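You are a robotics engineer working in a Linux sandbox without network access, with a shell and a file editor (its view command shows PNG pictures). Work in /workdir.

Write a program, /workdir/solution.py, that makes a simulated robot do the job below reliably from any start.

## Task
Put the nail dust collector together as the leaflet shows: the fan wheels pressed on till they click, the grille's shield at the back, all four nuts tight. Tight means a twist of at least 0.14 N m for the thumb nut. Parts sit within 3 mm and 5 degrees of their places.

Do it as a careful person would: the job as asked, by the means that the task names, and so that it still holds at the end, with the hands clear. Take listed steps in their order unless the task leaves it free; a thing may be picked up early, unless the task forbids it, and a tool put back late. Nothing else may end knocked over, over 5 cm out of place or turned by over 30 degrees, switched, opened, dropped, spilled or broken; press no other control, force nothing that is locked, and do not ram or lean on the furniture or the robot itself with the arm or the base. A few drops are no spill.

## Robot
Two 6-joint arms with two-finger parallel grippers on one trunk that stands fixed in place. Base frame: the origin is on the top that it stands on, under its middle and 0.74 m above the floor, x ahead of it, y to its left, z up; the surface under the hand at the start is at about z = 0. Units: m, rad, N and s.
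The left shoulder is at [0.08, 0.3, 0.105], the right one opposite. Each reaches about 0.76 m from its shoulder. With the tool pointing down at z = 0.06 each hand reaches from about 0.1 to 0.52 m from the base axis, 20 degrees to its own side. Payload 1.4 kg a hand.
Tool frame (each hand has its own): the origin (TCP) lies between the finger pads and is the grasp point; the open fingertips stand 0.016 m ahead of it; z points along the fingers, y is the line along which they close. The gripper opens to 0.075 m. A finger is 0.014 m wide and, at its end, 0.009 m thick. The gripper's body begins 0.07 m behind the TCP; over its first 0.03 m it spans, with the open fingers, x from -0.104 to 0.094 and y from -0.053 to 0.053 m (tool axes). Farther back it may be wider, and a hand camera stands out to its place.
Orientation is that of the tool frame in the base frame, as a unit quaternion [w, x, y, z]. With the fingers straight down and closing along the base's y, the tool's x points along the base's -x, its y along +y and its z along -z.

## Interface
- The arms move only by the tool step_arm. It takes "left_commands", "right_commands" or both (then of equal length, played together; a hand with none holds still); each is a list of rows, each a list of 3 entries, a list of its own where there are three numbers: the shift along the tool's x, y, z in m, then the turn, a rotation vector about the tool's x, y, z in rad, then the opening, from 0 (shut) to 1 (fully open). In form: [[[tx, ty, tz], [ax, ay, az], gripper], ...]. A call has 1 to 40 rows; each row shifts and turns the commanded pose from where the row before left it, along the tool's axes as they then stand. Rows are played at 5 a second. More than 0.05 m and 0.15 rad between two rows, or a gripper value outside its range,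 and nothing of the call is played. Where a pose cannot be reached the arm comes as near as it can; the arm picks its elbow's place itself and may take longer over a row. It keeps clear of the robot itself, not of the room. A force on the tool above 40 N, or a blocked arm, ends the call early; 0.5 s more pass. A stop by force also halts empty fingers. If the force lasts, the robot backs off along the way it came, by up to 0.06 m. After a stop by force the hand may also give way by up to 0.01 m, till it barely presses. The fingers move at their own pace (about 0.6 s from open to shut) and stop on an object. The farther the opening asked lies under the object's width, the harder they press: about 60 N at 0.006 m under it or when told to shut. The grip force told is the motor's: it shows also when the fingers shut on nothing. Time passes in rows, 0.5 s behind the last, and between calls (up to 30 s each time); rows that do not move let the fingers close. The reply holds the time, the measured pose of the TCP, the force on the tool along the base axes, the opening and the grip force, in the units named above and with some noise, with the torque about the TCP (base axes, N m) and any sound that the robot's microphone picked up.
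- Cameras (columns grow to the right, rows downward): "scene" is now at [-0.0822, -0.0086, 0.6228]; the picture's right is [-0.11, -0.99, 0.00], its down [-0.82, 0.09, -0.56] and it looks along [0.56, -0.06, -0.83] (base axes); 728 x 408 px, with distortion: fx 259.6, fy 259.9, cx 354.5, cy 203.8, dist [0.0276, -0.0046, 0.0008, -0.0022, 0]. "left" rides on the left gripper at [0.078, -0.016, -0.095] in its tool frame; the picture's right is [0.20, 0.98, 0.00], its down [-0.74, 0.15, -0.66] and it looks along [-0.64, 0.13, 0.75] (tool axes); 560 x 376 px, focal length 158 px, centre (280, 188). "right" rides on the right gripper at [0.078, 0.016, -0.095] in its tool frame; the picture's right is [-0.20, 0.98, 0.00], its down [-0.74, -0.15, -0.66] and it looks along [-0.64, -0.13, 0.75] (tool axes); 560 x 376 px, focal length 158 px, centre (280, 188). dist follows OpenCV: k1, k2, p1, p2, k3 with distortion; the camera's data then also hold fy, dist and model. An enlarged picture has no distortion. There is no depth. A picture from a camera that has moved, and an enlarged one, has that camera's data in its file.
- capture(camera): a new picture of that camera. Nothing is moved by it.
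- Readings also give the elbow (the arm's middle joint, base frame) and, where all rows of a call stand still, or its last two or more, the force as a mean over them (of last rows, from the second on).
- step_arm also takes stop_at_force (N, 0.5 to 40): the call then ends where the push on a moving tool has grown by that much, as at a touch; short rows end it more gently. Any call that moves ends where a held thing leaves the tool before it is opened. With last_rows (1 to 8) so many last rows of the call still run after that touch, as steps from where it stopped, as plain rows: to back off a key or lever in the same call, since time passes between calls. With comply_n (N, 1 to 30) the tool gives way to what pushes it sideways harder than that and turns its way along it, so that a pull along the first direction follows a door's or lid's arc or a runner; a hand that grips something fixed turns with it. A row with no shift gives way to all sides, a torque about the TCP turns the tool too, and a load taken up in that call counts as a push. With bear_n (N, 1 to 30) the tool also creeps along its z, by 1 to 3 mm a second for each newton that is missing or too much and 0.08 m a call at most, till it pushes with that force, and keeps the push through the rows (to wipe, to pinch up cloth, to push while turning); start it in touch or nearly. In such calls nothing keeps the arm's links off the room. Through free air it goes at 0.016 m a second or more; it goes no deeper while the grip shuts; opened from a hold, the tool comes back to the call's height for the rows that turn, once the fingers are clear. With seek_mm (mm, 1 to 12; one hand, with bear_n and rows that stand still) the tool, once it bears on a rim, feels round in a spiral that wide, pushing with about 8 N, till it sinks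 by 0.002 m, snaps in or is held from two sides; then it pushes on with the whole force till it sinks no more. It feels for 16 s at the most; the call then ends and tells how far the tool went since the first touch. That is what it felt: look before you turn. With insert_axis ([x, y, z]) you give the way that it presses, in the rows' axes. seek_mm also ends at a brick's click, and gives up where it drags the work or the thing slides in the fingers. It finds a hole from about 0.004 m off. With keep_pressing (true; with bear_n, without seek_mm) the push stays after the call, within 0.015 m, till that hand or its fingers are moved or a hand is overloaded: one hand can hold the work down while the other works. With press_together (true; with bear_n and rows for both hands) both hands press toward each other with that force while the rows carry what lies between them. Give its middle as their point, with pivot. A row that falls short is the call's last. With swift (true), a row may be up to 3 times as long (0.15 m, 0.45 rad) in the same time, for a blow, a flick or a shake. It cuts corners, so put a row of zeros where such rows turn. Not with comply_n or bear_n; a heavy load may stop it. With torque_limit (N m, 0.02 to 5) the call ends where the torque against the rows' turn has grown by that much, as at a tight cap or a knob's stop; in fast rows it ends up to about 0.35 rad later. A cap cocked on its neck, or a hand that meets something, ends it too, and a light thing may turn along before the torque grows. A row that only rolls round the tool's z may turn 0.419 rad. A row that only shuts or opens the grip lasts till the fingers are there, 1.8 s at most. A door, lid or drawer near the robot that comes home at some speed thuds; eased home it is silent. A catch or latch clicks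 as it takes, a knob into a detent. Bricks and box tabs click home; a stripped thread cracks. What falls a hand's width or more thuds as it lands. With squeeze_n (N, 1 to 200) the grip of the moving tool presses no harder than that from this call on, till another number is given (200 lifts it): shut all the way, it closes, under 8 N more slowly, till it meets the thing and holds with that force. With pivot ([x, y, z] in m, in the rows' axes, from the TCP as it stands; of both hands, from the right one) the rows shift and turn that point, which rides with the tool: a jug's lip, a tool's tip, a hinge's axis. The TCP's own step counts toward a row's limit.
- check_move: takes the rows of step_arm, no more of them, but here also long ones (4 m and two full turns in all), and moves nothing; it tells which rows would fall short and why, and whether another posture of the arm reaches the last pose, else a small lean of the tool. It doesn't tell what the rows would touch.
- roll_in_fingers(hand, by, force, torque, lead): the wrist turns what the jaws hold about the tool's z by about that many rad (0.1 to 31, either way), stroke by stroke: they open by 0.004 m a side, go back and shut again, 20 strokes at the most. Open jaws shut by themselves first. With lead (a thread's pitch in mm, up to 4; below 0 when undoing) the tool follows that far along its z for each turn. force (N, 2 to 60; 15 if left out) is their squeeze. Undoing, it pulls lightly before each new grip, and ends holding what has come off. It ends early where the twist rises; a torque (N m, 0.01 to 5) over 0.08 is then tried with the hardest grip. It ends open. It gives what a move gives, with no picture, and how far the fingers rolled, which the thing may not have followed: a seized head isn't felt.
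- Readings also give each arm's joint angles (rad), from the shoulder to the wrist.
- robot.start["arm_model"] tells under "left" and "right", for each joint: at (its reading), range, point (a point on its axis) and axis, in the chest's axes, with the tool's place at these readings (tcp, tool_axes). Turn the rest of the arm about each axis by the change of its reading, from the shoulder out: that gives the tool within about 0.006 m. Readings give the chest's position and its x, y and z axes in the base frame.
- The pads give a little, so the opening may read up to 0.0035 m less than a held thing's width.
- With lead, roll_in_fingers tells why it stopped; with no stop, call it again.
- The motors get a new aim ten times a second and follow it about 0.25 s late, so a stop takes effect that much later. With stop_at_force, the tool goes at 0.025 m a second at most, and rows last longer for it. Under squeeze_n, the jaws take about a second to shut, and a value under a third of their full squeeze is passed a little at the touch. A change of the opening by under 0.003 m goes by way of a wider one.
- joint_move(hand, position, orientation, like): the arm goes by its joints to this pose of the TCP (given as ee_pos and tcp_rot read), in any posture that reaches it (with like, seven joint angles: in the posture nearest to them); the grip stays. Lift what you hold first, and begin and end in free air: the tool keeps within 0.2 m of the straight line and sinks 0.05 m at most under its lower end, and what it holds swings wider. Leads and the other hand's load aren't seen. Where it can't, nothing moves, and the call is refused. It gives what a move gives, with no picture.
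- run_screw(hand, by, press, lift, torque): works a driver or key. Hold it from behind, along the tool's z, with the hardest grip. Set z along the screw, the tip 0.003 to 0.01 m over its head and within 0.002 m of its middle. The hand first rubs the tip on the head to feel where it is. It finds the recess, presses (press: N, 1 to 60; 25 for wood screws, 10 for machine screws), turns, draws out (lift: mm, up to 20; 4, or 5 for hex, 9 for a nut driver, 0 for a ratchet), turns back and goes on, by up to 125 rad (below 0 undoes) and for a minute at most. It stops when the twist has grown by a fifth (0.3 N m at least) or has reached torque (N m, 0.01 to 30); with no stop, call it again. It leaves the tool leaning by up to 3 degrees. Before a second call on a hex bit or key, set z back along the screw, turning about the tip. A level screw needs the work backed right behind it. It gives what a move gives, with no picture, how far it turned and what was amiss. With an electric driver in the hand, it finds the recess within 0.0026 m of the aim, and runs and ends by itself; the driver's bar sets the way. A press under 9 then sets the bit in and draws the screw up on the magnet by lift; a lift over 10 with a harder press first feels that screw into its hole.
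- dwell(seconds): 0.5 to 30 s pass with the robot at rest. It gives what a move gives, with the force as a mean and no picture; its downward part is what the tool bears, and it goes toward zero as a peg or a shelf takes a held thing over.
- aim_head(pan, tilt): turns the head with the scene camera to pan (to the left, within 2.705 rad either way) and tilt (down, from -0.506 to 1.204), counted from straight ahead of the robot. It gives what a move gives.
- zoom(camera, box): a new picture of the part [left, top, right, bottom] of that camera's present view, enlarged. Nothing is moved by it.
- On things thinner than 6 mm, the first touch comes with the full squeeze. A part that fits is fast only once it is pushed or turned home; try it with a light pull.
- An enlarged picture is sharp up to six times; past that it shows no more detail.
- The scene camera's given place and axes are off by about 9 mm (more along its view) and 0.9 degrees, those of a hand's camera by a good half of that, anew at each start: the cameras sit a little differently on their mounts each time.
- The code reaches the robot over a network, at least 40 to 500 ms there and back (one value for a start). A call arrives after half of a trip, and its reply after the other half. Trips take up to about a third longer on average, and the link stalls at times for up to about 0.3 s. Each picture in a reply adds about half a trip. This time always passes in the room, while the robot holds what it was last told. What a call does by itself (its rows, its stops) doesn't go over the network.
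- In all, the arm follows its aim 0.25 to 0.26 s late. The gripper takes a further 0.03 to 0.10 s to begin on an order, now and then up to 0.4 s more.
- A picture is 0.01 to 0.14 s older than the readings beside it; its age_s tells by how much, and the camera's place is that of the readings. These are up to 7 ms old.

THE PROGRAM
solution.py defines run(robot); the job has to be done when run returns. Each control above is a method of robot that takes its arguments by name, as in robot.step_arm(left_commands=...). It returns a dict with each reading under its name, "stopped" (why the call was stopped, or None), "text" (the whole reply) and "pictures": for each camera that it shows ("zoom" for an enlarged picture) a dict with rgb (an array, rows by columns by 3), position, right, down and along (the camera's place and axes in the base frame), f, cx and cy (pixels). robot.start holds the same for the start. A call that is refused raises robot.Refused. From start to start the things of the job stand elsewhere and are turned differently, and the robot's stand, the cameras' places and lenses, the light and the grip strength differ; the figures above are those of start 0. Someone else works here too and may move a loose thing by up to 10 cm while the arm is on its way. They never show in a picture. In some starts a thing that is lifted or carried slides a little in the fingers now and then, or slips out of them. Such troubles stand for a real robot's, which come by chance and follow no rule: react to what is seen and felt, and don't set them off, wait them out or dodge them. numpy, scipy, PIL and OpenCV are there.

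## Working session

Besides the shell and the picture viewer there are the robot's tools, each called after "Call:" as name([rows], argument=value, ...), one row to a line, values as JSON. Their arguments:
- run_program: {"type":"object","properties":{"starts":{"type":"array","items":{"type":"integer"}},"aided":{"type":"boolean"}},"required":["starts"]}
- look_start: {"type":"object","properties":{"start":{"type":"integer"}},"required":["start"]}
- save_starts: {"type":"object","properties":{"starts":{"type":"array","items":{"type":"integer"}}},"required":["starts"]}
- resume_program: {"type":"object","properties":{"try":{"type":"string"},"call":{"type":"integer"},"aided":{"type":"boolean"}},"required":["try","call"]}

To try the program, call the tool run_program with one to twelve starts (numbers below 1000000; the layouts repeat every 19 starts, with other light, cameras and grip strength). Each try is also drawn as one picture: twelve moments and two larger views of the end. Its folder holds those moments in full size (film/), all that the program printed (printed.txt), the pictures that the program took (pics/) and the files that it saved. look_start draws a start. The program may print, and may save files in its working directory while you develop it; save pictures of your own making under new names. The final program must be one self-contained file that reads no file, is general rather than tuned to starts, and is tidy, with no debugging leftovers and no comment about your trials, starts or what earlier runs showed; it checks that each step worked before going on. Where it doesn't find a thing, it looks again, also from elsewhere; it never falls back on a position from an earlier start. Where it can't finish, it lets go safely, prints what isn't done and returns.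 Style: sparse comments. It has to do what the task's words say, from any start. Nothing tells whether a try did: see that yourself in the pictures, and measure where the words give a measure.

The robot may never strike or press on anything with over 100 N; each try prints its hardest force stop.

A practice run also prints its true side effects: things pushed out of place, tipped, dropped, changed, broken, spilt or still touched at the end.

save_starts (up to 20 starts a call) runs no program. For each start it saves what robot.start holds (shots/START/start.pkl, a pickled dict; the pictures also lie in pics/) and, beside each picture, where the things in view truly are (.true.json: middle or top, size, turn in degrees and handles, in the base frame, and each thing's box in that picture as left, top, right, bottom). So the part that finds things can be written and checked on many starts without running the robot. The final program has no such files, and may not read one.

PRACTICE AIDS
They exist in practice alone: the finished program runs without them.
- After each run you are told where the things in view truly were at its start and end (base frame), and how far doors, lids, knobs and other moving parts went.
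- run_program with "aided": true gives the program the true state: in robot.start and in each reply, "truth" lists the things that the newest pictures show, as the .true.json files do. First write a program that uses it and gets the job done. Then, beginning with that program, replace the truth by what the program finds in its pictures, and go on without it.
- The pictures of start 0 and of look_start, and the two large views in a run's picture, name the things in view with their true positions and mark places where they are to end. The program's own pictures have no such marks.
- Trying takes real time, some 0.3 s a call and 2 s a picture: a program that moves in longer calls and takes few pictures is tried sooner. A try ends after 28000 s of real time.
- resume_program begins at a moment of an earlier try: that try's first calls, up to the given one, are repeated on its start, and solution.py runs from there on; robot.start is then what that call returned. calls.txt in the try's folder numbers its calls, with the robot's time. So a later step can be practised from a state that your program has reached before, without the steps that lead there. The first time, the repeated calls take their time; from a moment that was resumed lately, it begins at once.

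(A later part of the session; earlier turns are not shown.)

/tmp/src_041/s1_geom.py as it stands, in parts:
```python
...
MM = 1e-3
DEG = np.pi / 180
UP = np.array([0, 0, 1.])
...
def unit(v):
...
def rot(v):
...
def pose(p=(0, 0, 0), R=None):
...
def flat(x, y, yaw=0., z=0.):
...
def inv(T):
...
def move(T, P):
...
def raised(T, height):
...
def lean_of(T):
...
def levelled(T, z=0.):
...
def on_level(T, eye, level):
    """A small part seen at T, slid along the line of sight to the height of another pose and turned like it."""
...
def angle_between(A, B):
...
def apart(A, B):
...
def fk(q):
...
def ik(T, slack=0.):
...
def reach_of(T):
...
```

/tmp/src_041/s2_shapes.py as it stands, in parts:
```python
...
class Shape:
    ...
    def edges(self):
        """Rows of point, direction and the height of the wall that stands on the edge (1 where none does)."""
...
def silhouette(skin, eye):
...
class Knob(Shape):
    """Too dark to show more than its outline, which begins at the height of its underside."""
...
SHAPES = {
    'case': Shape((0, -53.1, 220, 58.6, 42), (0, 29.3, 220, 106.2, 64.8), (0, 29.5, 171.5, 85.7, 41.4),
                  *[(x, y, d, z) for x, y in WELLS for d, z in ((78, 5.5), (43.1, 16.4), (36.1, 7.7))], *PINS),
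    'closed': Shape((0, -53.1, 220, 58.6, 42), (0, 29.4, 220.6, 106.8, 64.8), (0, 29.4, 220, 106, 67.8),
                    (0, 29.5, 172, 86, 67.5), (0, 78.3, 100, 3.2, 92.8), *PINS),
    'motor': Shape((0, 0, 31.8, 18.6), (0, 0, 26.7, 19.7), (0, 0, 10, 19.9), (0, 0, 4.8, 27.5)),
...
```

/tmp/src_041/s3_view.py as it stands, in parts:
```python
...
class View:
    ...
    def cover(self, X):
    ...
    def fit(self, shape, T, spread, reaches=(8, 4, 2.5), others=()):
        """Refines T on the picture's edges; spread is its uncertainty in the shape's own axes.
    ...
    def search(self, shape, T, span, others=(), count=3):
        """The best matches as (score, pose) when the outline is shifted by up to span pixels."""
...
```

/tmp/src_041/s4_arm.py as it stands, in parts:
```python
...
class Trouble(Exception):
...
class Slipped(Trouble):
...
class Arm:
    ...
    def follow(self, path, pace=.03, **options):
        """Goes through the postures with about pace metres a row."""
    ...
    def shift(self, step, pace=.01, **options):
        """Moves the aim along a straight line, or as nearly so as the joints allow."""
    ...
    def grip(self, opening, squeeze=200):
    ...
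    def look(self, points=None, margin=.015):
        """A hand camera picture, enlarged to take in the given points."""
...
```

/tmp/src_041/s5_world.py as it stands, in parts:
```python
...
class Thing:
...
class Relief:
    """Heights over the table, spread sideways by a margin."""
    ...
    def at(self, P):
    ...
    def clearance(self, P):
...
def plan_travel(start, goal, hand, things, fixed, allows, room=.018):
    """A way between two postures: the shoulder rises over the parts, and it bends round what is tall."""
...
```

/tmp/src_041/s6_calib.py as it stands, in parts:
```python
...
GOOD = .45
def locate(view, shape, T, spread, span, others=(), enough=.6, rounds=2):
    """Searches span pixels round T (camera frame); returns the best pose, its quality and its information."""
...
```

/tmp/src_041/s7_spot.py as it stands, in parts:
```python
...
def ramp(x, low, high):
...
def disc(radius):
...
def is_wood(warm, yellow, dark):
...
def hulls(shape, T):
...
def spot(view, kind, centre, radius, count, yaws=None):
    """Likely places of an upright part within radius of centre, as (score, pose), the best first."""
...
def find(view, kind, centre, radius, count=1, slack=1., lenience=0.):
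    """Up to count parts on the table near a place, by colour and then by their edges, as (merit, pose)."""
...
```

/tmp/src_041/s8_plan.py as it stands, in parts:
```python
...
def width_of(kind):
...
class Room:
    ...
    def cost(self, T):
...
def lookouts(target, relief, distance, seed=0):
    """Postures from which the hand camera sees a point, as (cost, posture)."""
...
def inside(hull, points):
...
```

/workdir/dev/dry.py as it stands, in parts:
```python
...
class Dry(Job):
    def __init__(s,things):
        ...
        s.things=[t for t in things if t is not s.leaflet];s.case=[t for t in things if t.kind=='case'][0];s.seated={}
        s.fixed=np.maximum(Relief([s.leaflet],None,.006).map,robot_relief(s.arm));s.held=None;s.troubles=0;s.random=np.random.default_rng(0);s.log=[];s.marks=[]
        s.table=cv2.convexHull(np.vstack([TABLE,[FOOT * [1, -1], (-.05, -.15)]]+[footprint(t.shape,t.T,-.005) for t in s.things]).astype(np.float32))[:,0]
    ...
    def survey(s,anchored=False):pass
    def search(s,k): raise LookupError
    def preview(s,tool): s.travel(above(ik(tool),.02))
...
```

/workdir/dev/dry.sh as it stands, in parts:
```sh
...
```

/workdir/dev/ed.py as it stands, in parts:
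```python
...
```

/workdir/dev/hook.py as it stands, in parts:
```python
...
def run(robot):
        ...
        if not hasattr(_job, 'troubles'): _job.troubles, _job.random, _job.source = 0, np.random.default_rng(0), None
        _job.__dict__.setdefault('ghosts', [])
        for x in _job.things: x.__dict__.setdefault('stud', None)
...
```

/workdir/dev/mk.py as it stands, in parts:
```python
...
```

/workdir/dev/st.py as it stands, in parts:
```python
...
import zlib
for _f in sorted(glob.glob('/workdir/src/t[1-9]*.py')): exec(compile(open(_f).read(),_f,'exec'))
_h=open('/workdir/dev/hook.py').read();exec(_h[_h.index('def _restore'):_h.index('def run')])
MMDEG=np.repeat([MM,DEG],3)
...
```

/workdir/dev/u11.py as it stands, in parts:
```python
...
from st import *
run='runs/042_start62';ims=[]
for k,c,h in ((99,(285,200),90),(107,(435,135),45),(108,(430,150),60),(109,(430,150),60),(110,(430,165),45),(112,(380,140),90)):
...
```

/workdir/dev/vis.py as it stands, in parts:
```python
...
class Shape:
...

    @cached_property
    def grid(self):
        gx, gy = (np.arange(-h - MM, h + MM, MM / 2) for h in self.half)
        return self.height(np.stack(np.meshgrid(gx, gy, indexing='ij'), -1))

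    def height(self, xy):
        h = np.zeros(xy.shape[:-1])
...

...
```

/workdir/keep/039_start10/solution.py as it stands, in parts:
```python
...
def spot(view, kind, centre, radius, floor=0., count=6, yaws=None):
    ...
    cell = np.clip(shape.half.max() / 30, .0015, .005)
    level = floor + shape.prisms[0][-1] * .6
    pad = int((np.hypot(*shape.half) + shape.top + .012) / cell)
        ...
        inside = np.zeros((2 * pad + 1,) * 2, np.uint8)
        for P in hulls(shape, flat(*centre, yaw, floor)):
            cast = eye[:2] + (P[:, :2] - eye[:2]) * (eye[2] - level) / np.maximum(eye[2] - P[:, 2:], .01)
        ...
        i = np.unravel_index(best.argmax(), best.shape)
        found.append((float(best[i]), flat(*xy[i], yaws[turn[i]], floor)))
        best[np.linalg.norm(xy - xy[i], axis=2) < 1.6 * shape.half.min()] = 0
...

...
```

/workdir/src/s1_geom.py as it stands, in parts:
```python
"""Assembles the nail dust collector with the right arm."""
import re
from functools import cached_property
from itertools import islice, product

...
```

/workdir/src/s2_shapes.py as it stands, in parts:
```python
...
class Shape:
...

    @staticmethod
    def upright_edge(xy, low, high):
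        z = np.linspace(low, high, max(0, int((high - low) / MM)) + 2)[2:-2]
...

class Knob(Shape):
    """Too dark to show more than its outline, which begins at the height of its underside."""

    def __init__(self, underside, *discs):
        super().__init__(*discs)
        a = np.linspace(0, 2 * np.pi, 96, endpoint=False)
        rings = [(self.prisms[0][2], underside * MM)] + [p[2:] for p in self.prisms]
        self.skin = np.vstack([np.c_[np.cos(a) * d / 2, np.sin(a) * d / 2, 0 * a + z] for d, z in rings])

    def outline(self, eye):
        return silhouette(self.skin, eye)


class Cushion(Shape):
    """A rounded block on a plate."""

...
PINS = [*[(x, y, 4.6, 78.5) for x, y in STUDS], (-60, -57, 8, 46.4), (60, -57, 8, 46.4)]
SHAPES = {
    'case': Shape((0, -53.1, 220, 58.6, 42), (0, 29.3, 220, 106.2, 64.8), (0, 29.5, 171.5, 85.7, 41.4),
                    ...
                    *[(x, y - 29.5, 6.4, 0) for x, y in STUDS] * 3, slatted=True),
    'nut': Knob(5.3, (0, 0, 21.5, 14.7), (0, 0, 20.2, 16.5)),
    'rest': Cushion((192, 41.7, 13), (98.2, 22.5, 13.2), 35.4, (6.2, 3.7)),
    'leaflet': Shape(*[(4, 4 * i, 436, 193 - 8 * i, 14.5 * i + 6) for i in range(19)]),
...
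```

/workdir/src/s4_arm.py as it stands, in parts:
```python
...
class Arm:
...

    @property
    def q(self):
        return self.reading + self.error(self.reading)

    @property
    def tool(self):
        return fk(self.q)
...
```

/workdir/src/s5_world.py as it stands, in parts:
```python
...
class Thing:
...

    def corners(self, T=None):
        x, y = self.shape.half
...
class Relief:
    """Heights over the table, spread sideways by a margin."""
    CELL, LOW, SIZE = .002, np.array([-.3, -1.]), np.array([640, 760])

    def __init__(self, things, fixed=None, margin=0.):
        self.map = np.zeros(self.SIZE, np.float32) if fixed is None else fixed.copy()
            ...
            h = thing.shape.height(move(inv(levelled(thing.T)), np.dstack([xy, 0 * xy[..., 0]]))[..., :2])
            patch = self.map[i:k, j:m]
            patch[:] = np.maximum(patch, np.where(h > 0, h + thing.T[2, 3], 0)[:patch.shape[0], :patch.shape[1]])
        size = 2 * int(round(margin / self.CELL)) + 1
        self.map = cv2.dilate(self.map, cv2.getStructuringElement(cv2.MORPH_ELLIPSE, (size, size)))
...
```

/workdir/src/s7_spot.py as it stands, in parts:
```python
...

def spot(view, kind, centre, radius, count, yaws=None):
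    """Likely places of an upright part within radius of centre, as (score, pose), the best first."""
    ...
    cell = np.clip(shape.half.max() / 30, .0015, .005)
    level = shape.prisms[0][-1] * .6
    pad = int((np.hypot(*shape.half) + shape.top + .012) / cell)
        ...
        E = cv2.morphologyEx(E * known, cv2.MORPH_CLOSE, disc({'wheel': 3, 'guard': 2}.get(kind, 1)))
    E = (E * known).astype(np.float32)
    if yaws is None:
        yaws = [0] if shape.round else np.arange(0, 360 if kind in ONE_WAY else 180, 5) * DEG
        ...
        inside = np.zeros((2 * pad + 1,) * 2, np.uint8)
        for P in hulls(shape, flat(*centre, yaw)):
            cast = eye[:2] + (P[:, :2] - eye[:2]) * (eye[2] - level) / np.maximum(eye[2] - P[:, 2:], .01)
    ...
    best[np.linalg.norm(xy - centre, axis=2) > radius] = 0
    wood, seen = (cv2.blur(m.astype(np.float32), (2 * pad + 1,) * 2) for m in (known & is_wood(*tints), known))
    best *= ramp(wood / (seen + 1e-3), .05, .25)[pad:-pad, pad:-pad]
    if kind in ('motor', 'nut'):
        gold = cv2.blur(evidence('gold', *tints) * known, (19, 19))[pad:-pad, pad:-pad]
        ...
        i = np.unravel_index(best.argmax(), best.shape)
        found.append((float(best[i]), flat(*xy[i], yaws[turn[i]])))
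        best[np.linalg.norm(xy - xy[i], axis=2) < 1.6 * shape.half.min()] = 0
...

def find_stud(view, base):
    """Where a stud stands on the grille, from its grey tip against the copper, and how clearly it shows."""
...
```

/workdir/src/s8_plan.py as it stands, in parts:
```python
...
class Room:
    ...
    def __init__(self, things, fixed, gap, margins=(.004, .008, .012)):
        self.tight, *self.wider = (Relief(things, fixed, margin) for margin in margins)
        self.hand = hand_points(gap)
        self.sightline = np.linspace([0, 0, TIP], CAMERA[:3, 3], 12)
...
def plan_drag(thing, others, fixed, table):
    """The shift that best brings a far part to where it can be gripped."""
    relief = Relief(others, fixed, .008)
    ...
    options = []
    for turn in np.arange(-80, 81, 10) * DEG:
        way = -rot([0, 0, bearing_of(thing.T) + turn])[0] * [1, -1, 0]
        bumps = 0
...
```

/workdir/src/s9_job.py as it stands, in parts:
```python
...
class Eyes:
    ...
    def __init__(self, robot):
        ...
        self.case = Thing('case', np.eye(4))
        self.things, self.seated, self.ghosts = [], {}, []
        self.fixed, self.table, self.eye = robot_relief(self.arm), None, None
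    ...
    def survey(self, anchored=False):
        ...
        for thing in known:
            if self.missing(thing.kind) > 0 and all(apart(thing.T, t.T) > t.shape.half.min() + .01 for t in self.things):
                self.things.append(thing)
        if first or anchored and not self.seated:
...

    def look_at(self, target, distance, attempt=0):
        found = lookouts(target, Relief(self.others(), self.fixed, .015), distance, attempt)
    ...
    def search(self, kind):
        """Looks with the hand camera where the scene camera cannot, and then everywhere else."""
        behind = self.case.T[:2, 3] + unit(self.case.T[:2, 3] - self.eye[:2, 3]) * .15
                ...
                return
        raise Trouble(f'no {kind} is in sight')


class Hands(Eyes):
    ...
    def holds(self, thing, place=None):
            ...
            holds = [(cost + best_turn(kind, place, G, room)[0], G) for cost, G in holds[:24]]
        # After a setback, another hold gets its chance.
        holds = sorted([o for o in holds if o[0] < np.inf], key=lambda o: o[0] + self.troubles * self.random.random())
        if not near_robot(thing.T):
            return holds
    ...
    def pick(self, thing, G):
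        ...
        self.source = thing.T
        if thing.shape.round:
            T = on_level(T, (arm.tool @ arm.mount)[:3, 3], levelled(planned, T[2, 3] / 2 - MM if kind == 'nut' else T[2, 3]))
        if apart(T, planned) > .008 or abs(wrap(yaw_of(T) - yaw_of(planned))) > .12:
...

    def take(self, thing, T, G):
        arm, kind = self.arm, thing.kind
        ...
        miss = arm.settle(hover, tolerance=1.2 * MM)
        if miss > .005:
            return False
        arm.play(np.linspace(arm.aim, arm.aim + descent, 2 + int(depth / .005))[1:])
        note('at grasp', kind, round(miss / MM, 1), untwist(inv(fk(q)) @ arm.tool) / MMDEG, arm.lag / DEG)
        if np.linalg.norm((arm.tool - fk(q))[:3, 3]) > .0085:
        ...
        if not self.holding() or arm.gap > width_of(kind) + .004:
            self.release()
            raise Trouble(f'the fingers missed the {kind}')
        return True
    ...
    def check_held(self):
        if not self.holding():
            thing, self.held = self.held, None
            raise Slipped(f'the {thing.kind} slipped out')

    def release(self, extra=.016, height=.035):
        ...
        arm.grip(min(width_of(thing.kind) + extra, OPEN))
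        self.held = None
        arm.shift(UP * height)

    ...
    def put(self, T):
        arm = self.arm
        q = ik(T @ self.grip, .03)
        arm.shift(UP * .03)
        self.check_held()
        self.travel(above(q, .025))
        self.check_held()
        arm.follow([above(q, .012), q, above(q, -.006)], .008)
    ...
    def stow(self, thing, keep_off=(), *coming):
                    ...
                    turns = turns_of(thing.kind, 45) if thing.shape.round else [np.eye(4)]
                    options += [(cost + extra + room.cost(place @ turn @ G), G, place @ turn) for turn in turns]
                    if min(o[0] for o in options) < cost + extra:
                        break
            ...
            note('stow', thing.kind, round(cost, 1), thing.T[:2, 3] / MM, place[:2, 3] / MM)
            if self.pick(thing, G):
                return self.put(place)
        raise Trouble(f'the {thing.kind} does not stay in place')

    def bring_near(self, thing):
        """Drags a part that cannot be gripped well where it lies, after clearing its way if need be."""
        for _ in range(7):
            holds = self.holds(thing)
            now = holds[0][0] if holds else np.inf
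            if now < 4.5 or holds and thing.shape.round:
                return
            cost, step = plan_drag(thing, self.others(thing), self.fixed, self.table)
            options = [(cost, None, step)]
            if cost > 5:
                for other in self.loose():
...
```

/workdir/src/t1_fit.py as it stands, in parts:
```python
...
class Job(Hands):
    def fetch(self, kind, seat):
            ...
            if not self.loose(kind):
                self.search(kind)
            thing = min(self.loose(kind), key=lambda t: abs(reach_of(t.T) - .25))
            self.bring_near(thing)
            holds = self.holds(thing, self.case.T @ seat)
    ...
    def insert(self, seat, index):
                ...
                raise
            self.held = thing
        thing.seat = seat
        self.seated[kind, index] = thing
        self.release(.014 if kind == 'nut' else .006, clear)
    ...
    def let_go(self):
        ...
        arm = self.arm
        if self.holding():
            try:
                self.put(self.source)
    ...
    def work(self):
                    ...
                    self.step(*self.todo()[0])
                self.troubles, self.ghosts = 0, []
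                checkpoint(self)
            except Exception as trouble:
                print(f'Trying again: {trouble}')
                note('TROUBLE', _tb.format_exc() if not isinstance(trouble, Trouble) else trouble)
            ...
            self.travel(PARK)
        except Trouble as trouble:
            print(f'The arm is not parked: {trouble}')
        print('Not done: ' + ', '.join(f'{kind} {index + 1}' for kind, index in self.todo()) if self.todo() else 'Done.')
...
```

```bash
cd /workdir; rm -rf bak/src_042; cp -r src bak/src_042; cat > /tmp/p.py <<'EOF'
import sys; sys.path.insert(0,'/workdir/dev')
from ed import *
# --- shapes
sub('s2','''    @staticmethod
    def upright_edge''','''    @cached_property
    def skin(self):
        return self.sole

    @staticmethod
    def upright_edge''')
between('s2','class Knob','class Cushion','''class Knob(Shape):
    """Too dark to show more than its outline and, when it lies tipped, its top face; it stands on a narrow boss."""

    def __init__(self, boss, *discs, face=False):
        super().__init__(*discs)
        a = np.linspace(0, 2 * np.pi, 96, endpoint=False)
        rings = [(boss[0] * MM, 0), (self.prisms[0][2], boss[1] * MM)] + [p[2:] for p in self.prisms]
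        self.skin = np.vstack([np.c_[np.cos(a) * d / 2, np.sin(a) * d / 2, 0 * a + z] for d, z in rings])
        self.face = self.edges[self.edges[:, 2] == self.top][:None if face else 0]

    def outline(self, eye):
        return np.vstack([silhouette(self.skin[96:], eye), self.face])


''')
sub('s2',"""    'nut': Knob(5.3, (0, 0, 21.5, 14.7), (0, 0, 20.2, 16.5)),
""","""    'nut': Knob(*NUT),
    'tipped nut': Knob(*NUT, face=True),
""")
sub('s2',"SHAPES = {","NUT = (10, 5.3), (0, 0, 21.5, 14.7), (0, 0, 20.2, 16.5)\nSHAPES = {")
# --- world
sub('s5','''    def corners(self''','''    @property
    def astray(self):
        """Whether it is loose and does not stand level on the table."""
        return self.seat is None and (abs(self.T[2, 3]) > 1e-6 or lean_of(self.T) > .01)

    def corners(self''')
sub('s5','def __init__(self, things, fixed=None, margin=0.):','def __init__(self, things, fixed=None, margin=0., headroom=0.):')
sub('s5','''            patch = self.map[i:k, j:m]
            patch[:] = np.maximum(patch, np.where(h > 0, h + thing.T[2, 3], 0)[:patch.shape[0], :patch.shape[1]])
''','''            base = thing.T[2, 3] + headroom * (thing.seat is None and thing.kind != 'case')
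            patch = self.map[i:k, j:m]
            patch[:] = np.maximum(patch, np.where(h > 0, h + base, 0)[:patch.shape[0], :patch.shape[1]])
''')
sub('s5','''"""Heights over the table, spread sideways by a margin."""''','''"""Heights over the table, spread sideways by a margin, with headroom over the loose parts."""''')
sub('s8','''        self.tight, *self.wider = (Relief(things, fixed, margin) for margin in margins)
''','''        self.tight = Relief(things, fixed, margins[0])
        self.wider = [Relief(things, fixed, margin, .006) for margin in margins[1:]]
''')
# --- spotting
sub('s7','def spot(view, kind, centre, radius, count, yaws=None):','def spot(view, kind, centre, radius, count, yaws=None, floor=0.):')
sub('s7','level = shape.prisms[0][-1] * .6','level = floor + shape.prisms[0][-1] * .6')
sub('s7','''    E = (E * known).astype(np.float32)
''','''    if floor and kind == 'nut':
        E = cv2.morphologyEx(E, cv2.MORPH_OPEN, disc(2))
    E = (E * known).astype(np.float32)
''')
sub('s7','hulls(shape, flat(*centre, yaw)):','hulls(shape, flat(*centre, yaw, floor)):')
sub('s7','''    wood, seen = (cv2.blur(m.astype(np.float32), (2 * pad + 1,) * 2) for m in (known & is_wood(*tints), known))
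    best *= ramp(wood / (seen + 1e-3), .05, .25)[pad:-pad, pad:-pad]
''','''    if not floor:
        wood, seen = (cv2.blur(m.astype(np.float32), (2 * pad + 1,) * 2) for m in (known & is_wood(*tints), known))
        best *= ramp(wood / (seen + 1e-3), .05, .25)[pad:-pad, pad:-pad]
''')
sub('s7','flat(*xy[i], yaws[turn[i]])','flat(*xy[i], yaws[turn[i]], floor)')
sub('s7','def find_stud(','''def resting(shape, T, eye, ground):
    """T slid along the line of sight until the part touches what lies under it."""
    slides = np.outer(np.arange(-.1, .12, MM), unit(move(T, shape.top / 2 * UP) - eye))
    return pose(slides[np.argmax(ground.clearance(move(T, shape.skin) + slides[:, None]) < 0)]) @ T


def find_fallen(view, kind, near, radius, ground, others):
    """A part that may lie tipped or on top of something, as its pose and how well that matches."""
    shape, eye = SHAPES['tipped nut' if kind == 'nut' else kind], view.T[:3, 3]
    spread, middle = [.005, .005, .004, .08, .08, .001 if shape.round else .08], pose(shape.top / 2 * UP)
    leans = [43 * DEG] if kind == 'nut' else np.arcsin(np.array([.2, .4]) * min(.05 / shape.half.min(), 1.3))
    tips = [np.zeros(3)] + [lean * rot([0, 0, way])[0] for lean in leans for way in np.arange(8) * np.pi / 4]
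    places = [T for _, T in spot(view, kind, near[:2, 3], radius, 2, floor=max(near[2, 3], MM))]
    best = near, 0.
    for place, tip in product(places or [levelled(near, near[2, 3])], tips):
        guess = resting(shape, place @ middle @ pose(R=rot(tip)) @ inv(middle), eye, ground)
        seen, quality, _ = locate(view, shape, inv(view.T) @ guess, spread, 15, others, rounds=0)
        best = max(best, (view.T @ seen, quality), key=lambda fit: fit[1])
    return (resting(shape, best[0], eye, ground), best[1]) if kind == 'nut' else best


def find_stud(''')
EOF
python3 /tmp/p.py; cat > dev/u12.py <<'EOF'
import os,sys,re; os.chdir('/workdir'); sys.path.insert(0,'dev')
from st import *
run='runs/042_start62';ims=[]
j=state(run+'/state613.z')
for k in (99,107,108,109,110,112):
    v,seen,r=replay(run,k)
    tr=[t['centre'] for t in truth(run,k,'nut')][0]
    near=flat(tr[0]+.01,tr[1]-.015,0,.068*(k>99))
    things=[t for t in j.things if t.seat is not None or t is j.case]
    t0=time.time()
    T,q=find_fallen(v,'nut',near,.06,Relief(things),[(t.shape,inv(v.T)@t.T) for t in things])
    print(k,round(q,2),tr,move(T,[0,0,.0085])*1000,lean_of(T)/DEG,round(time.time()-t0,1))
    ims.append(overlay(v,SHAPES['tipped nut'],inv(v.T)@T,gamma=.6))
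sheet(ims,3)
EOF
ls runs/042_start62/*.z; python3 dev/u12.py
```

```text
runs/042_start62/state165.z
runs/042_start62/state195.z
runs/042_start62/state238.z
runs/042_start62/state271.z
runs/042_start62/state311.z
runs/042_start62/state374.z
runs/042_start62/state419.z
runs/042_start62/state468.z
runs/042_start62/state506.z
runs/042_start62/state613.z
runs/042_start62/state844.z
runs/042_start62/state970.z
99 0.62 [0.414, -0.172, 0.01] [ 413.76 -172.99    9.51] 40.20523940348494 0.8
107 0.57 [0.283, -0.13, 0.08] [ 287.27 -135.23   86.9 ] 42.743683993888304 0.7
108 0.51 [0.273, -0.116, 0.078] [ 271.7  -117.52   75.5 ] 2.6133434240694493 0.8
109 0.38 [0.273, -0.116, 0.078] [ 271.61 -117.81   75.82] 1.1056249698256193 0.7
110 0.5 [0.273, -0.116, 0.078] [ 270.69 -117.32   75.55] 1.5961465823013146 0.6
112 0.53 [0.273, -0.116, 0.078] [ 273.55 -119.02   75.95] 3.2436883279011393 1.5
```

View /workdir/view/a.png

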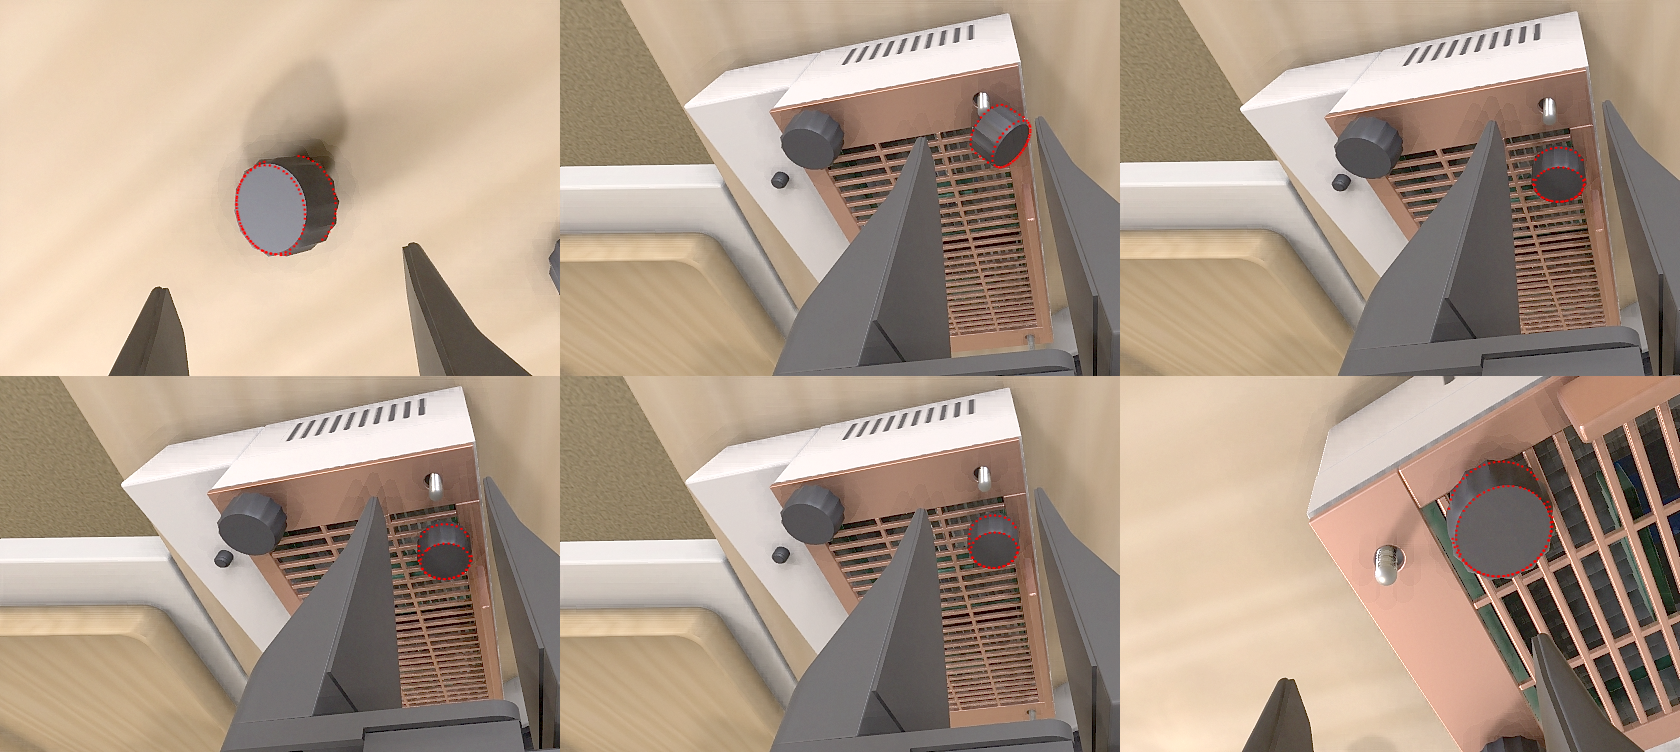

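```bash
cd /workdir; cat > dev/u13.py <<'EOF'
import os,sys,re; os.chdir('/workdir'); sys.path.insert(0,'dev')
os.environ['OMP_NUM_THREADS']='1'
from st import *
cv2.setNumThreads(1)
for run in sys.argv[1:]:
    log,views=pickle.load(open(run+'/log.pkl','rb'));V={v[0]:v for v in views}
    calls=[l[0] for l in log if l[1] in('zoom','capture')];fns=sorted(glob.glob(run+'/pics/*.png'),key=lambda x:int(x.split('/')[-1].split('_')[0]))[-len(calls):]
    for line in open(run+'/log.txt'):
        m=re.search(r'measure (motor|wheel|guard|filter|grille|nut|rest) ([\d.]+) .*#(\d+)',line)
        if not m: continue
        kind,q0,k=m[1],float(m[2]),int(m[3])
        _,n,T,f,c,seen,gap,mount=V[k]
        W=T@seen
        if W[2,3]>.015 or q0>.62 and kind!='nut': continue
        v=View(load(fns[max(i for i,c in enumerate(calls) if c<=n)]));v.T=T
        for side in (-1, 1):
            v.cover(move(inv(mount), np.array([(x, side * (gap / MM / 2 + y), z) for z, xs, ys in ((18, (-9, 9), (0, 5)), (-20, (-45, 14), (0, 10)), (-66, (-70, 17), (0, 27))) for x in xs for y in ys]) * MM))
        t0=time.time()
        F,q=find_fallen(v,kind,levelled(W),.02,Relief([]),[])
        print(run[-2:],k,kind,q0,round(q,2),'lean',round(lean_of(F)/DEG),'z',round(F[2,3]/MM),'d',round(apart(F,W)/MM),f'{time.time()-t0:.0f}s','<<<' if lean_of(F)>8*DEG else '',flush=True)
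EOF
(python3 dev/u13.py runs/042_start{58,59,62,64,65,66} > /tmp/a1 2>&1 & python3 dev/u13.py runs/042_start{67,68,69,70,71,72} > /tmp/a2 2>&1; wait); cat /tmp/a1 /tmp/a2 | grep -c .; cat /tmp/a1 /tmp/a2 | grep '<<<'; echo; cat /tmp/a1 /tmp/a2 | grep nut | awk '{printf "%s/%s ", $4,$5}'; echo; cat /tmp/a1 /tmp/a2 | grep -v nut | awk '{printf "%s:%s/%s(%s) ", $3,$4,$5,$12}'
```

```text
113
58 135 rest 0.61 0.8 lean 15 z -1 d 7 3s <<<
59 84 filter 0.55 0.44 lean 14 z 19 d 11 2s <<<
62 99 nut 0.4 0.6 lean 42 z 3 d 9 1s <<<
62 122 nut 0.01 0.02 lean 43 z 3 d 7 0s <<<
68 16 motor 0.15 0.21 lean 14 z 8 d 5 1s <<<

0.71/0.67 0.58/0.6 0.67/0.76 0.6/0.6 0.68/0.67 0.69/0.65 0.7/0.64 0.61/0.66 0.7/0.62 0.75/0.7 0.68/0.63 0.65/0.6 0.67/0.62 0.66/0.64 0.4/0.6 0.66/0.67 0.68/0.62 0.01/0.02 0.66/0.62 0.61/0.62 0.61/0.66 0.64/0.63 0.62/0.59 0.67/0.63 0.7/0.73 0.68/0.72 0.68/0.62 0.67/0.64 0.68/0.66 0.61/0.66 0.65/0.65 0.61/0.68 0.62/0.62 0.69/0.66 0.71/0.63 0.68/0.6 0.66/0.68 0.68/0.62 0.76/0.73 0.61/0.69 0.76/0.72 0.66/0.64 0.61/0.7 0.61/0.6 0.72/0.72 0.63/0.65 0.7/0.66 0.65/0.7 0.69/0.64 0.64/0.64 0.64/0.6 0.7/0.69 0.69/0.63 0.65/0.67 0.67/0.74 0.6/0.68 0.71/0.63 0.66/0.67 0.65/0.6 0.7/0.63 0.64/0.66 0.7/0.66 0.61/0.69 0.72/0.71 0.65/0.63 0.63/0.68 0.65/0.73 0.68/0.66 0.69/0.67 0.61/0.63 
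wheel:0.5/0.49(2s) wheel:0.57/0.56(2s) wheel:0.61/0.64(2s) rest:0.61/0.8(3s) filter:0.54/0.56(2s) filter:0.55/0.44(2s) filter:0.6/0.66(2s) filter:0.61/0.62(2s) filter:0.62/0.67(2s) rest:0.62/0.65(3s) wheel:0.62/0.61(1s) wheel:0.62/0.7(1s) filter:0.6/0.62(2s) filter:0.6/0.59(1s) filter:0.6/0.61(1s) rest:0.58/0.69(3s) rest:0.54/0.63(2s) filter:0.54/0.52(2s) filter:0.53/0.51(2s) grille:0.58/0.72(13s) grille:0.59/0.69(12s) grille:0.58/0.71(11s) grille:0.6/0.7(10s) grille:0.58/0.71(11s) grille:0.61/0.73(10s) rest:0.58/0.63(3s) rest:0.58/0.57(2s) motor:0.15/0.21(1s) filter:0.56/0.56(2s) filter:0.58/0.58(2s) filter:0.6/0.64(2s) filter:0.57/0.58(2s) filter:0.56/0.54(1s) filter:0.55/0.56(2s) filter:0.6/0.58(2s) filter:0.6/0.58(1s) guard:0.61/0.91(1s) filter:0.61/0.62(1s) filter:0.6/0.5(2s) filter:0.6/0.6(2s) filter:0.59/0.55(2s) filter:0.62/0.62(2s) filter:0.57/0.55(1s) 
```

```bash
cd /workdir; cat > /tmp/p.py <<'EOF'
import sys; sys.path.insert(0,'/workdir/dev')
from ed import *
sub('s1','import re\nfrom functools','import re\nfrom contextlib import suppress\nfrom functools')
sub('s9',"self.things, self.seated, self.ghosts = [], {}, []","self.things, self.seated, self.ghosts, self.refused = [], {}, [], []")
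sub('s9','''            if self.missing(thing.kind) > 0 and all(apart(thing.T, t.T) > t.shape.half.min() + .01 for t in self.things):
''','''            clear = all(apart(thing.T, t.T) > t.shape.half.min() + .01 for t in self.things)
            if self.missing(thing.kind) > 0 and (clear or thing.astray):
''')
between('s9','    def look_at(','    def search(','''    def look_at(self, target, distance):
        found = lookouts(target, Relief(self.others(), self.fixed, .015), distance, self.troubles)
        if not found:
            raise Trouble('no posture gives a view')
        self.travel(min(found, key=lambda o: o[0] + .1 * np.abs(o[1] - self.arm.q).sum())[1])

    def lies_fallen(self, thing, view, radius):
        """Whether a part is seen tipped over or on top of something; if so, it takes that pose."""
        self.hide(view, [t for t in self.others(thing) if t.kind == thing.kind])
        T, quality = find_fallen(view, thing.kind, thing.T, radius, Relief(self.others(thing)), self.occluders(view, thing))
        note('fallen', thing.kind, round(quality, 2), T[:3, 3] / MM, round(lean_of(T) / DEG), pic=(view, thing.shape, inv(view.T) @ T))
        fallen = quality > (.38 if thing.astray else GOOD) and (lean_of(T) > 8 * DEG or T[2, 3] > .01)
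        thing.T = T if fallen else thing.T
        return fallen

    def confirm(self, thing, margin=.02):
        """Measures a loose part from here; where it has been moved or has fallen, it is looked for round about."""
        close = self.arm.look(thing.corners(), margin)
        T, quality = (None, 0) if thing.astray else self.measure(thing, close)
        if thing.kind == 'grille' and 0 < quality < .75:
            # From afar, its shield may seem to be on the other side.
            T, quality = max((T, quality), self.measure(thing, close, thing.T @ flat(0, 0, np.pi)), key=lambda m: m[1])
        if (thing.astray or thing.kind == 'nut' and quality < .55) and self.lies_fallen(thing, close, margin):
            return thing.T
        if quality < GOOD:
            view = self.arm.look()
            self.hide(view, self.others(thing))
            found = find(view, thing.kind, thing.T[:2, 3], .13)
            note('refind', thing.kind, [(round(m, 2), *(T[:2, 3] / MM).round().tolist()) for m, T in found], pic=(view, thing.shape, inv(view.T) @ (found[0][1] if found else thing.T)))
            if not found and thing is not self.case:
                if self.lies_fallen(thing, close, margin):
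                    return thing.T
                self.things.remove(thing)
                self.ghosts += [thing] * (not thing.astray)
            if not found:
                raise Trouble(f'the {thing.kind} is not where it was')
            T = found[0][1]
        if thing is self.case:
            self.set_case(T)
        thing.T = levelled(T)
        return T

''')
sub('s9','''        raise Trouble(f'no {kind} is in sight')
''','''        thing = Thing(kind, raised(self.case.T, .05))
        self.look_at(thing.T[:3, 3], .2)
        if not self.lies_fallen(thing, self.arm.look(self.case.corners()), .14):
            raise Trouble(f'no {kind} is in sight')
        self.things.append(thing)
''')
sub('s9','''"""Looks with the hand camera where the scene camera cannot, and then everywhere else."""''','''"""Looks with the hand camera where the scene camera cannot, then everywhere else, and last on the case."""''')
sub('s9','''        # After a setback, another hold gets its chance.
        holds = sorted([o for o in holds if o[0] < np.inf], key=lambda o: o[0] + self.troubles * self.random.random())
''','''        holds = [(cost, G) for cost, G in holds
                 if cost < np.inf and all(np.abs(thing.T @ G - T).max() > .05 for T in self.refused)]
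        # After a setback, another hold gets its chance.
        holds.sort(key=lambda o: o[0] + self.troubles * self.random.random())
''')
between('s9','''        if thing.shape.round:
            T = on_level(T, (arm.tool''','    def take(','''        if not thing.astray:
            if thing.shape.round:
                T = on_level(T, (arm.tool @ arm.mount)[:3, 3], levelled(planned, T[2, 3] / 2 - MM if kind == 'nut' else T[2, 3]))
            T = levelled(T, np.clip(T[2, 3], -.007, .007))
        if apart(T, planned) > .008 or angle_between(T, planned) > (.25 if thing.astray else .12):
            return False
        return self.take(thing, T, G)

''')
sub('s9','''        if miss > .005:
            return False
''','''        if miss > .005:
            self.refused.append(T @ G)
            return False
''')
sub('s9','''            self.release()
            raise Trouble(f'the fingers missed''','''            self.held = None
            raise Trouble(f'the fingers missed''')
sub('s9','''            thing, self.held = self.held, None
            raise Slipped(f'the {thing.kind} slipped out')''','''            raise Slipped(f'the {self.held.kind} slipped out')''')
sub('s9','''                    options += [(cost + extra + room.cost(place @ turn @ G), G, place @ turn) for turn in turns]
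''','''                    options += [(cost + extra + room.cost(T @ G) + 30 * max(.21 - reach_of(T @ G), 0), G, T) for T in place @ turns]
''')
sub('s9','''            if self.pick(thing, G):
                return self.put(place)
        raise Trouble(f'the {thing.kind} does not stay in place')
''','''            if self.pick(thing, G):
                self.source = place
                return self.put(place)
        raise Trouble(f'the {thing.kind} does not stay in place')

    def retrieve(self):
        """Stands the parts that have fallen on the table again."""
        for thing in self.loose():
            if thing.astray:
                self.look_at(thing.T[:3, 3], .18)
                self.confirm(thing, .06)
            if thing.astray:
                self.stow(thing)
''')
sub('s8','''    for turn in np.arange(-80, 81, 10) * DEG:
''','''    for turn in (np.arange(-80, 81, 10) if reach_of(thing.T) > .24 else np.arange(0, 360, 15)) * DEG:
''')
sub('s8','The shift that best brings a far part to','The shift that best brings a part to')
sub('t1','''                self.search(kind)
''','''                self.search(kind)
            self.retrieve()
''')
sub('t1','''                raise
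            self.held = thing
''','''                raise
''')
between('t1','''        if self.holding():
            try:''','''        self.held = None
        arm.grip(min''','''        with suppress(Trouble):
            if self.holding():
                self.put(self.source)
        if self.holding():
            arm.shift(-UP * .25, stop_at_force=8)
            self.release()
        elif self.held is not None:
            # What has slipped out lies on whatever is under the hand.
            T = arm.tool @ inv(self.grip)
            self.held.T = levelled(T, min(Relief(self.others()).at(move(T, self.held.shape.sole)).max(), .068))
''')
sub('t1','self.troubles, self.ghosts = 0, []','self.troubles, self.ghosts, self.refused = 0, [], []')
EOF
python3 /tmp/p.py; sed -i "s/_job.__dict__.setdefault('ghosts', \[\])/_job.__dict__.setdefault('ghosts', []); _job.__dict__.setdefault('refused', [])/" dev/hook.py; sed -i 's/s.troubles=0;/s.troubles=0;s.refused=[];/' dev/dry.py; grep -n "look_at(" src/*.py; bash dev/dry.sh $(seq 0 18) | cut -c1-260
```

```text
src/s9_job.py:166:    def look_at(self, target, distance):
src/s9_job.py:214:                self.look_at(np.r_[place, .01], .26)
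src/s9_job.py:226:        self.look_at(thing.T[:3, 3], .2)
src/s9_job.py:365:                self.look_at(thing.T[:3, 3], .18)
0 stow-whe stow-nut stow-nut stow-nut drag-gua(8 q1=-0.42 t20) drag-fil(4 q1=-0.33 t5) drag-fil(18 q1=-0.26 t35) drag-res(20 q1=-0.16 t40) 33s
2 stow-mot stow-nut drag-fil(16 q1=-0.27 t35) drag-res(22 q1=-0.27 t45) 19s
4 stow-whe stow-nut stow-nut drag-fil(20 q1=-0.30 t35) drag-res(22 q1=-0.21 t45) 31s
6 stow-nut stow-nut stow-mot stow-fil drag-gua(14 q1=-0.44 t55) drag-fil(22 q1=-0.13 t30) drag-res(30 q1=-0.34 t65) 28s
8 stow-whe stow-nut stow-nut stow-gri drag-gua(10 q1=-0.43 t25) drag-fil(12 q1=-0.36 t20) drag-fil(26 q1=-0.30 t45) drag-res(24 q1=-0.11 t50) 27s
10 stow-mot stow-nut stow-nut stow-nut drag-gua(4 q1=-0.40 t45) drag-gua(2 q1=-0.35 t55) drag-fil(14 q1=-0.23 t20) stow-fil drag-gua(14 q1=-0.40 t40) stow-gri drag-gua(16 q1=-0.24 t30) drag-fil(22 q1=-0.31 t50) grille@3.3 turns:16 drag-res(26 q1=-0.11 t55) 68s
12 stow-mot drag-gua(6 q1=-0.42 t50) stow-gua drag-fil(18 q1=-0.29 t40) drag-res(20 q1=-0.24 t40) 24s
14 stow-mot stow-nut stow-nut stow-nut stow-mot seat-motor:3.3 drag-gua(6 q1=-0.41 t10) drag-fil(4 q1=-0.30 t5) drag-fil(18 q1=-0.22 t35) drag-res(18 q1=-0.18 t40) 27s
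16 stow-mot stow-nut stow-nut stow-gri drag-gua(30 q1=-0.49 t40) drag-fil(14 q1=-0.26 t30) drag-fil(30 q1=-0.42 t65) turns:15 drag-res(24 q1=-0.23 t55) 26s
18 stow-mot stow-mot stow-nut stow-nut drag-gua(8 q1=-0.39 t20) drag-fil(14 q1=-0.10 t15) drag-fil(22 q1=-0.29 t50) turns:16 drag-res(24 q1=-0.23 t50) 35s
1 stow-mot stow-nut stow-nut motor@4.2 stow-mot drag-gua(4 q1=-0.41 t5) drag-fil(22 q1=-0.26 t30) nut@3.8 drag-res(18 q1=-0.16 t35) 24s
3 stow-whe stow-mot stow-nut drag-fil(14 q1=-0.26 t15) stow-fil stow-gri drag-gua(26 q1=-0.52 t45) drag-fil(26 q1=-0.32 t45) turns:15 drag-res(24 q1=-0.27 t55) 40s
5 stow-whe stow-mot stow-nut stow-nut stow-gri drag-gua(16 q1=-0.45 t40) drag-fil(16 q1=-0.15 t20) drag-fil(26 q1=-0.30 t45) turns:16 drag-res(24 q1=-0.10 t50) 33s
7 stow-whe stow-mot drag-fil(18 q1=-0.26 t30) drag-res(20 q1=-0.17 t40) 21s
9 stow-mot stow-nut stow-nut seat-motor:3.3 stow-fil drag-gua(12 q1=-0.41 t20) drag-res(20 q1=-0.21 t40) 26s
11 stow-mot stow-nut stow-nut seat-motor:3.2 stow-gri drag-gua(20 q1=-0.39 t45) drag-fil(12 q1=-0.35 t20) drag-fil(28 q1=-0.41 t55) drag-res(28 q1=-0.27 t60) 29s
13 stow-nut stow-nut stow-gri drag-gua(12 q1=-0.43 t35) drag-fil(20 q1=-0.22 t35) drag-fil(28 q1=-0.34 t60) drag-res(28 q1=-0.26 t65) 26s
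15 stow-whe stow-nut stow-gri drag-gua(20 q1=-0.47 t50) drag-fil(20 q1=-0.35 t40) drag-fil(28 q1=-0.37 t55) turns:16 drag-res(30 q1=-0.27 t65) 24s
17 stow-nut stow-nut motor@2.8 stow-gri drag-gua(18 q1=-0.46 t40) drag-fil(16 q1=-0.23 t20) drag-fil(26 q1=-0.40 t55) drag-res(24 q1=-0.29 t50) 52s
```

```bash
cd /workdir; tail -qn1 runs/042*/log.txt; ls -l --time-style=full-iso runs/042*/log.txt | awk '{print $7,$9}'; nproc
```

```text
1300 2019s real 3360 cpu 169 
1035 1764s real 3053 cpu 107 
1293 1913s real 3073 cpu 149 
953 1581s real 2745 cpu 113 
1056 1768s real 3059 cpu 125 
1036 1961s real 3197 cpu 112 
2283 3134s real 4754 cpu 309 
1049 1998s real 3344 cpu 130 
1076 1985s real 3205 cpu 114 
973 2023s real 3153 cpu 120 
1013 1842s real 3104 cpu 116 
1038 1752s real 2976 cpu 109 
23:01:29.041079883 runs/042_start58/log.txt
22:56:22.353068915 runs/042_start59/log.txt
22:56:59.421070241 runs/042_start62/log.txt
22:51:16.221057967 runs/042_start64/log.txt
22:56:08.441068418 runs/042_start65/log.txt
22:59:04.277074706 runs/042_start66/log.txt
23:24:22.337128996 runs/042_start67/log.txt
23:00:52.257078568 runs/042_start68/log.txt
22:58:50.333074208 runs/042_start69/log.txt
22:58:23.073073233 runs/042_start70/log.txt
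22:56:52.357069988 runs/042_start71/log.txt
22:55:22.405066771 runs/042_start72/log.txt
2
```

```bash
cd /workdir; for r in runs/02[89]* runs/03[0-7]* runs/041* runs/015*; do echo $r $(head -1 $r/log.txt 2>/dev/null| cut -c1-12) '|' $(tail -n1 $r/log.txt 2>/dev/null); done; cat dev/e20.py | head -30
```

```text
runs/028_start2 497 0s fetch | 537 899s real 149 cpu 21
runs/029_start2 538 925s STO | 539 925s real 64 cpu 2
runs/030_start2 536 881s pre | 576 973s real 174 cpu 11
runs/031_start2 538 888s res | 582 984s real 154 cpu 15
runs/032_start2 587 1004s tu | 642 1191s real 420 cpu 16
runs/033_start2 643 1194s ha | 658 1257s real 180 cpu 14
runs/034_start2 497 0s fetch | 698 1358s real 1072 cpu 118
runs/035_start2 |
runs/036_start2 497 0s fetch | 655 1170s real 582 cpu 41
runs/037_start2 624 0s bring | 810 1446s real 431 cpu 77
runs/041_start35 |
runs/015_start0 9 7s survey | 99 140s real 186 cpu 22
runs/015_start11 9 7s survey | 99 184s real 215 cpu 25
runs/015_start14 9 7s survey | 99 152s real 211 cpu 29
runs/015_start2 9 7s survey | 99 158s real 202 cpu 22
runs/015_start7 9 7s survey | 99 154s real 200 cpu 24
runs/015_start9 9 7s survey | 99 154s real 209 cpu 28
def experiment(job):
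    job.step('rest', 0); checkpoint(job)
```

```bash
cd /workdir; cat > /tmp/p.py <<'EOF'
import sys; sys.path.insert(0,'/workdir/dev')
from ed import *
sub('s9','''                self.source = place
''','''                self.source = place if thing.astray else thing.T
''')
sub('s9','''        q = ik(T @ self.grip, .03)
        arm.shift(UP * .03)
''','''        q = ik(T @ self.grip, .03)
        if q is None:
            raise Trouble(f'the {self.held.kind} cannot be set down there')
        arm.shift(UP * .03)
''')
sub('t1','''        except Trouble as trouble:
            print(f'The arm''','''        except Exception as trouble:
            print(f'The arm''')
EOF
python3 /tmp/p.py; cat > dev/e21.py <<'EOF'


def experiment(job):
    global ORDER
    random = np.random.default_rng(int(job.robot.start['pictures']['scene']['rgb'].astype(np.int64).sum()))
    plans = [[('motor', 0), ('motor', 1), ('wheel', 0), ('wheel', 1)]] * 2 + [[('grille', 0)] + [('nut', i) for i in range(4)]] * 3
    plans += [[('guard', 0), ('filter', 0), ('filter', 1)], [('grille', 0), ('rest', 0), ('nut', 0)]]
    ORDER = plans[random.integers(len(plans))]
    drops = set(ORDER) - ({('grille', 0)} if len(ORDER) == 5 else set())
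    note('SCENARIO', ORDER)
    plain_travel, plain_insert, armed = Job.travel, Job.insert, []
    def insert(self, seat, index):
        if (self.held.kind, index) in drops:
            drops.remove((self.held.kind, index)); armed.append(1)
        return plain_insert(self, seat, index)
    def travel(self, goal):
        if armed and self.held is not None:
            armed.clear(); arm = self.arm
            path = plan_travel(arm.target, goal, self.hand(), self.others(), self.fixed, arm.allows_path)
            area = footprint(self.case.shape, self.case.T, .02)
            over = [i for i, q in enumerate(path) if i and inside(cv2.convexHull(area), [(fk(q) @ inv(self.grip))[:2, 3]])]
            arm.follow(list(path[:random.choice(over) + 1]))
            note('DROP', self.held.kind, (inv(self.case.T) @ arm.tool @ inv(self.grip))[:3, 3] / MM, (arm.tool @ inv(self.grip))[:3, 3] / MM)
            arm.grip(width_of(self.held.kind) + .008); arm.shift(UP * .02); arm.grip(0)
            raise Trouble('dropped for a test')
        return plain_travel(self, goal)
    Job.travel, Job.insert, Job.tighten = travel, insert, lambda self, nut: None
    job.work()
EOF
python3 dev/mk.py limit=1250 exp=dev/e21.py; python3 -c "import solution"
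```

```text
(no output)
```

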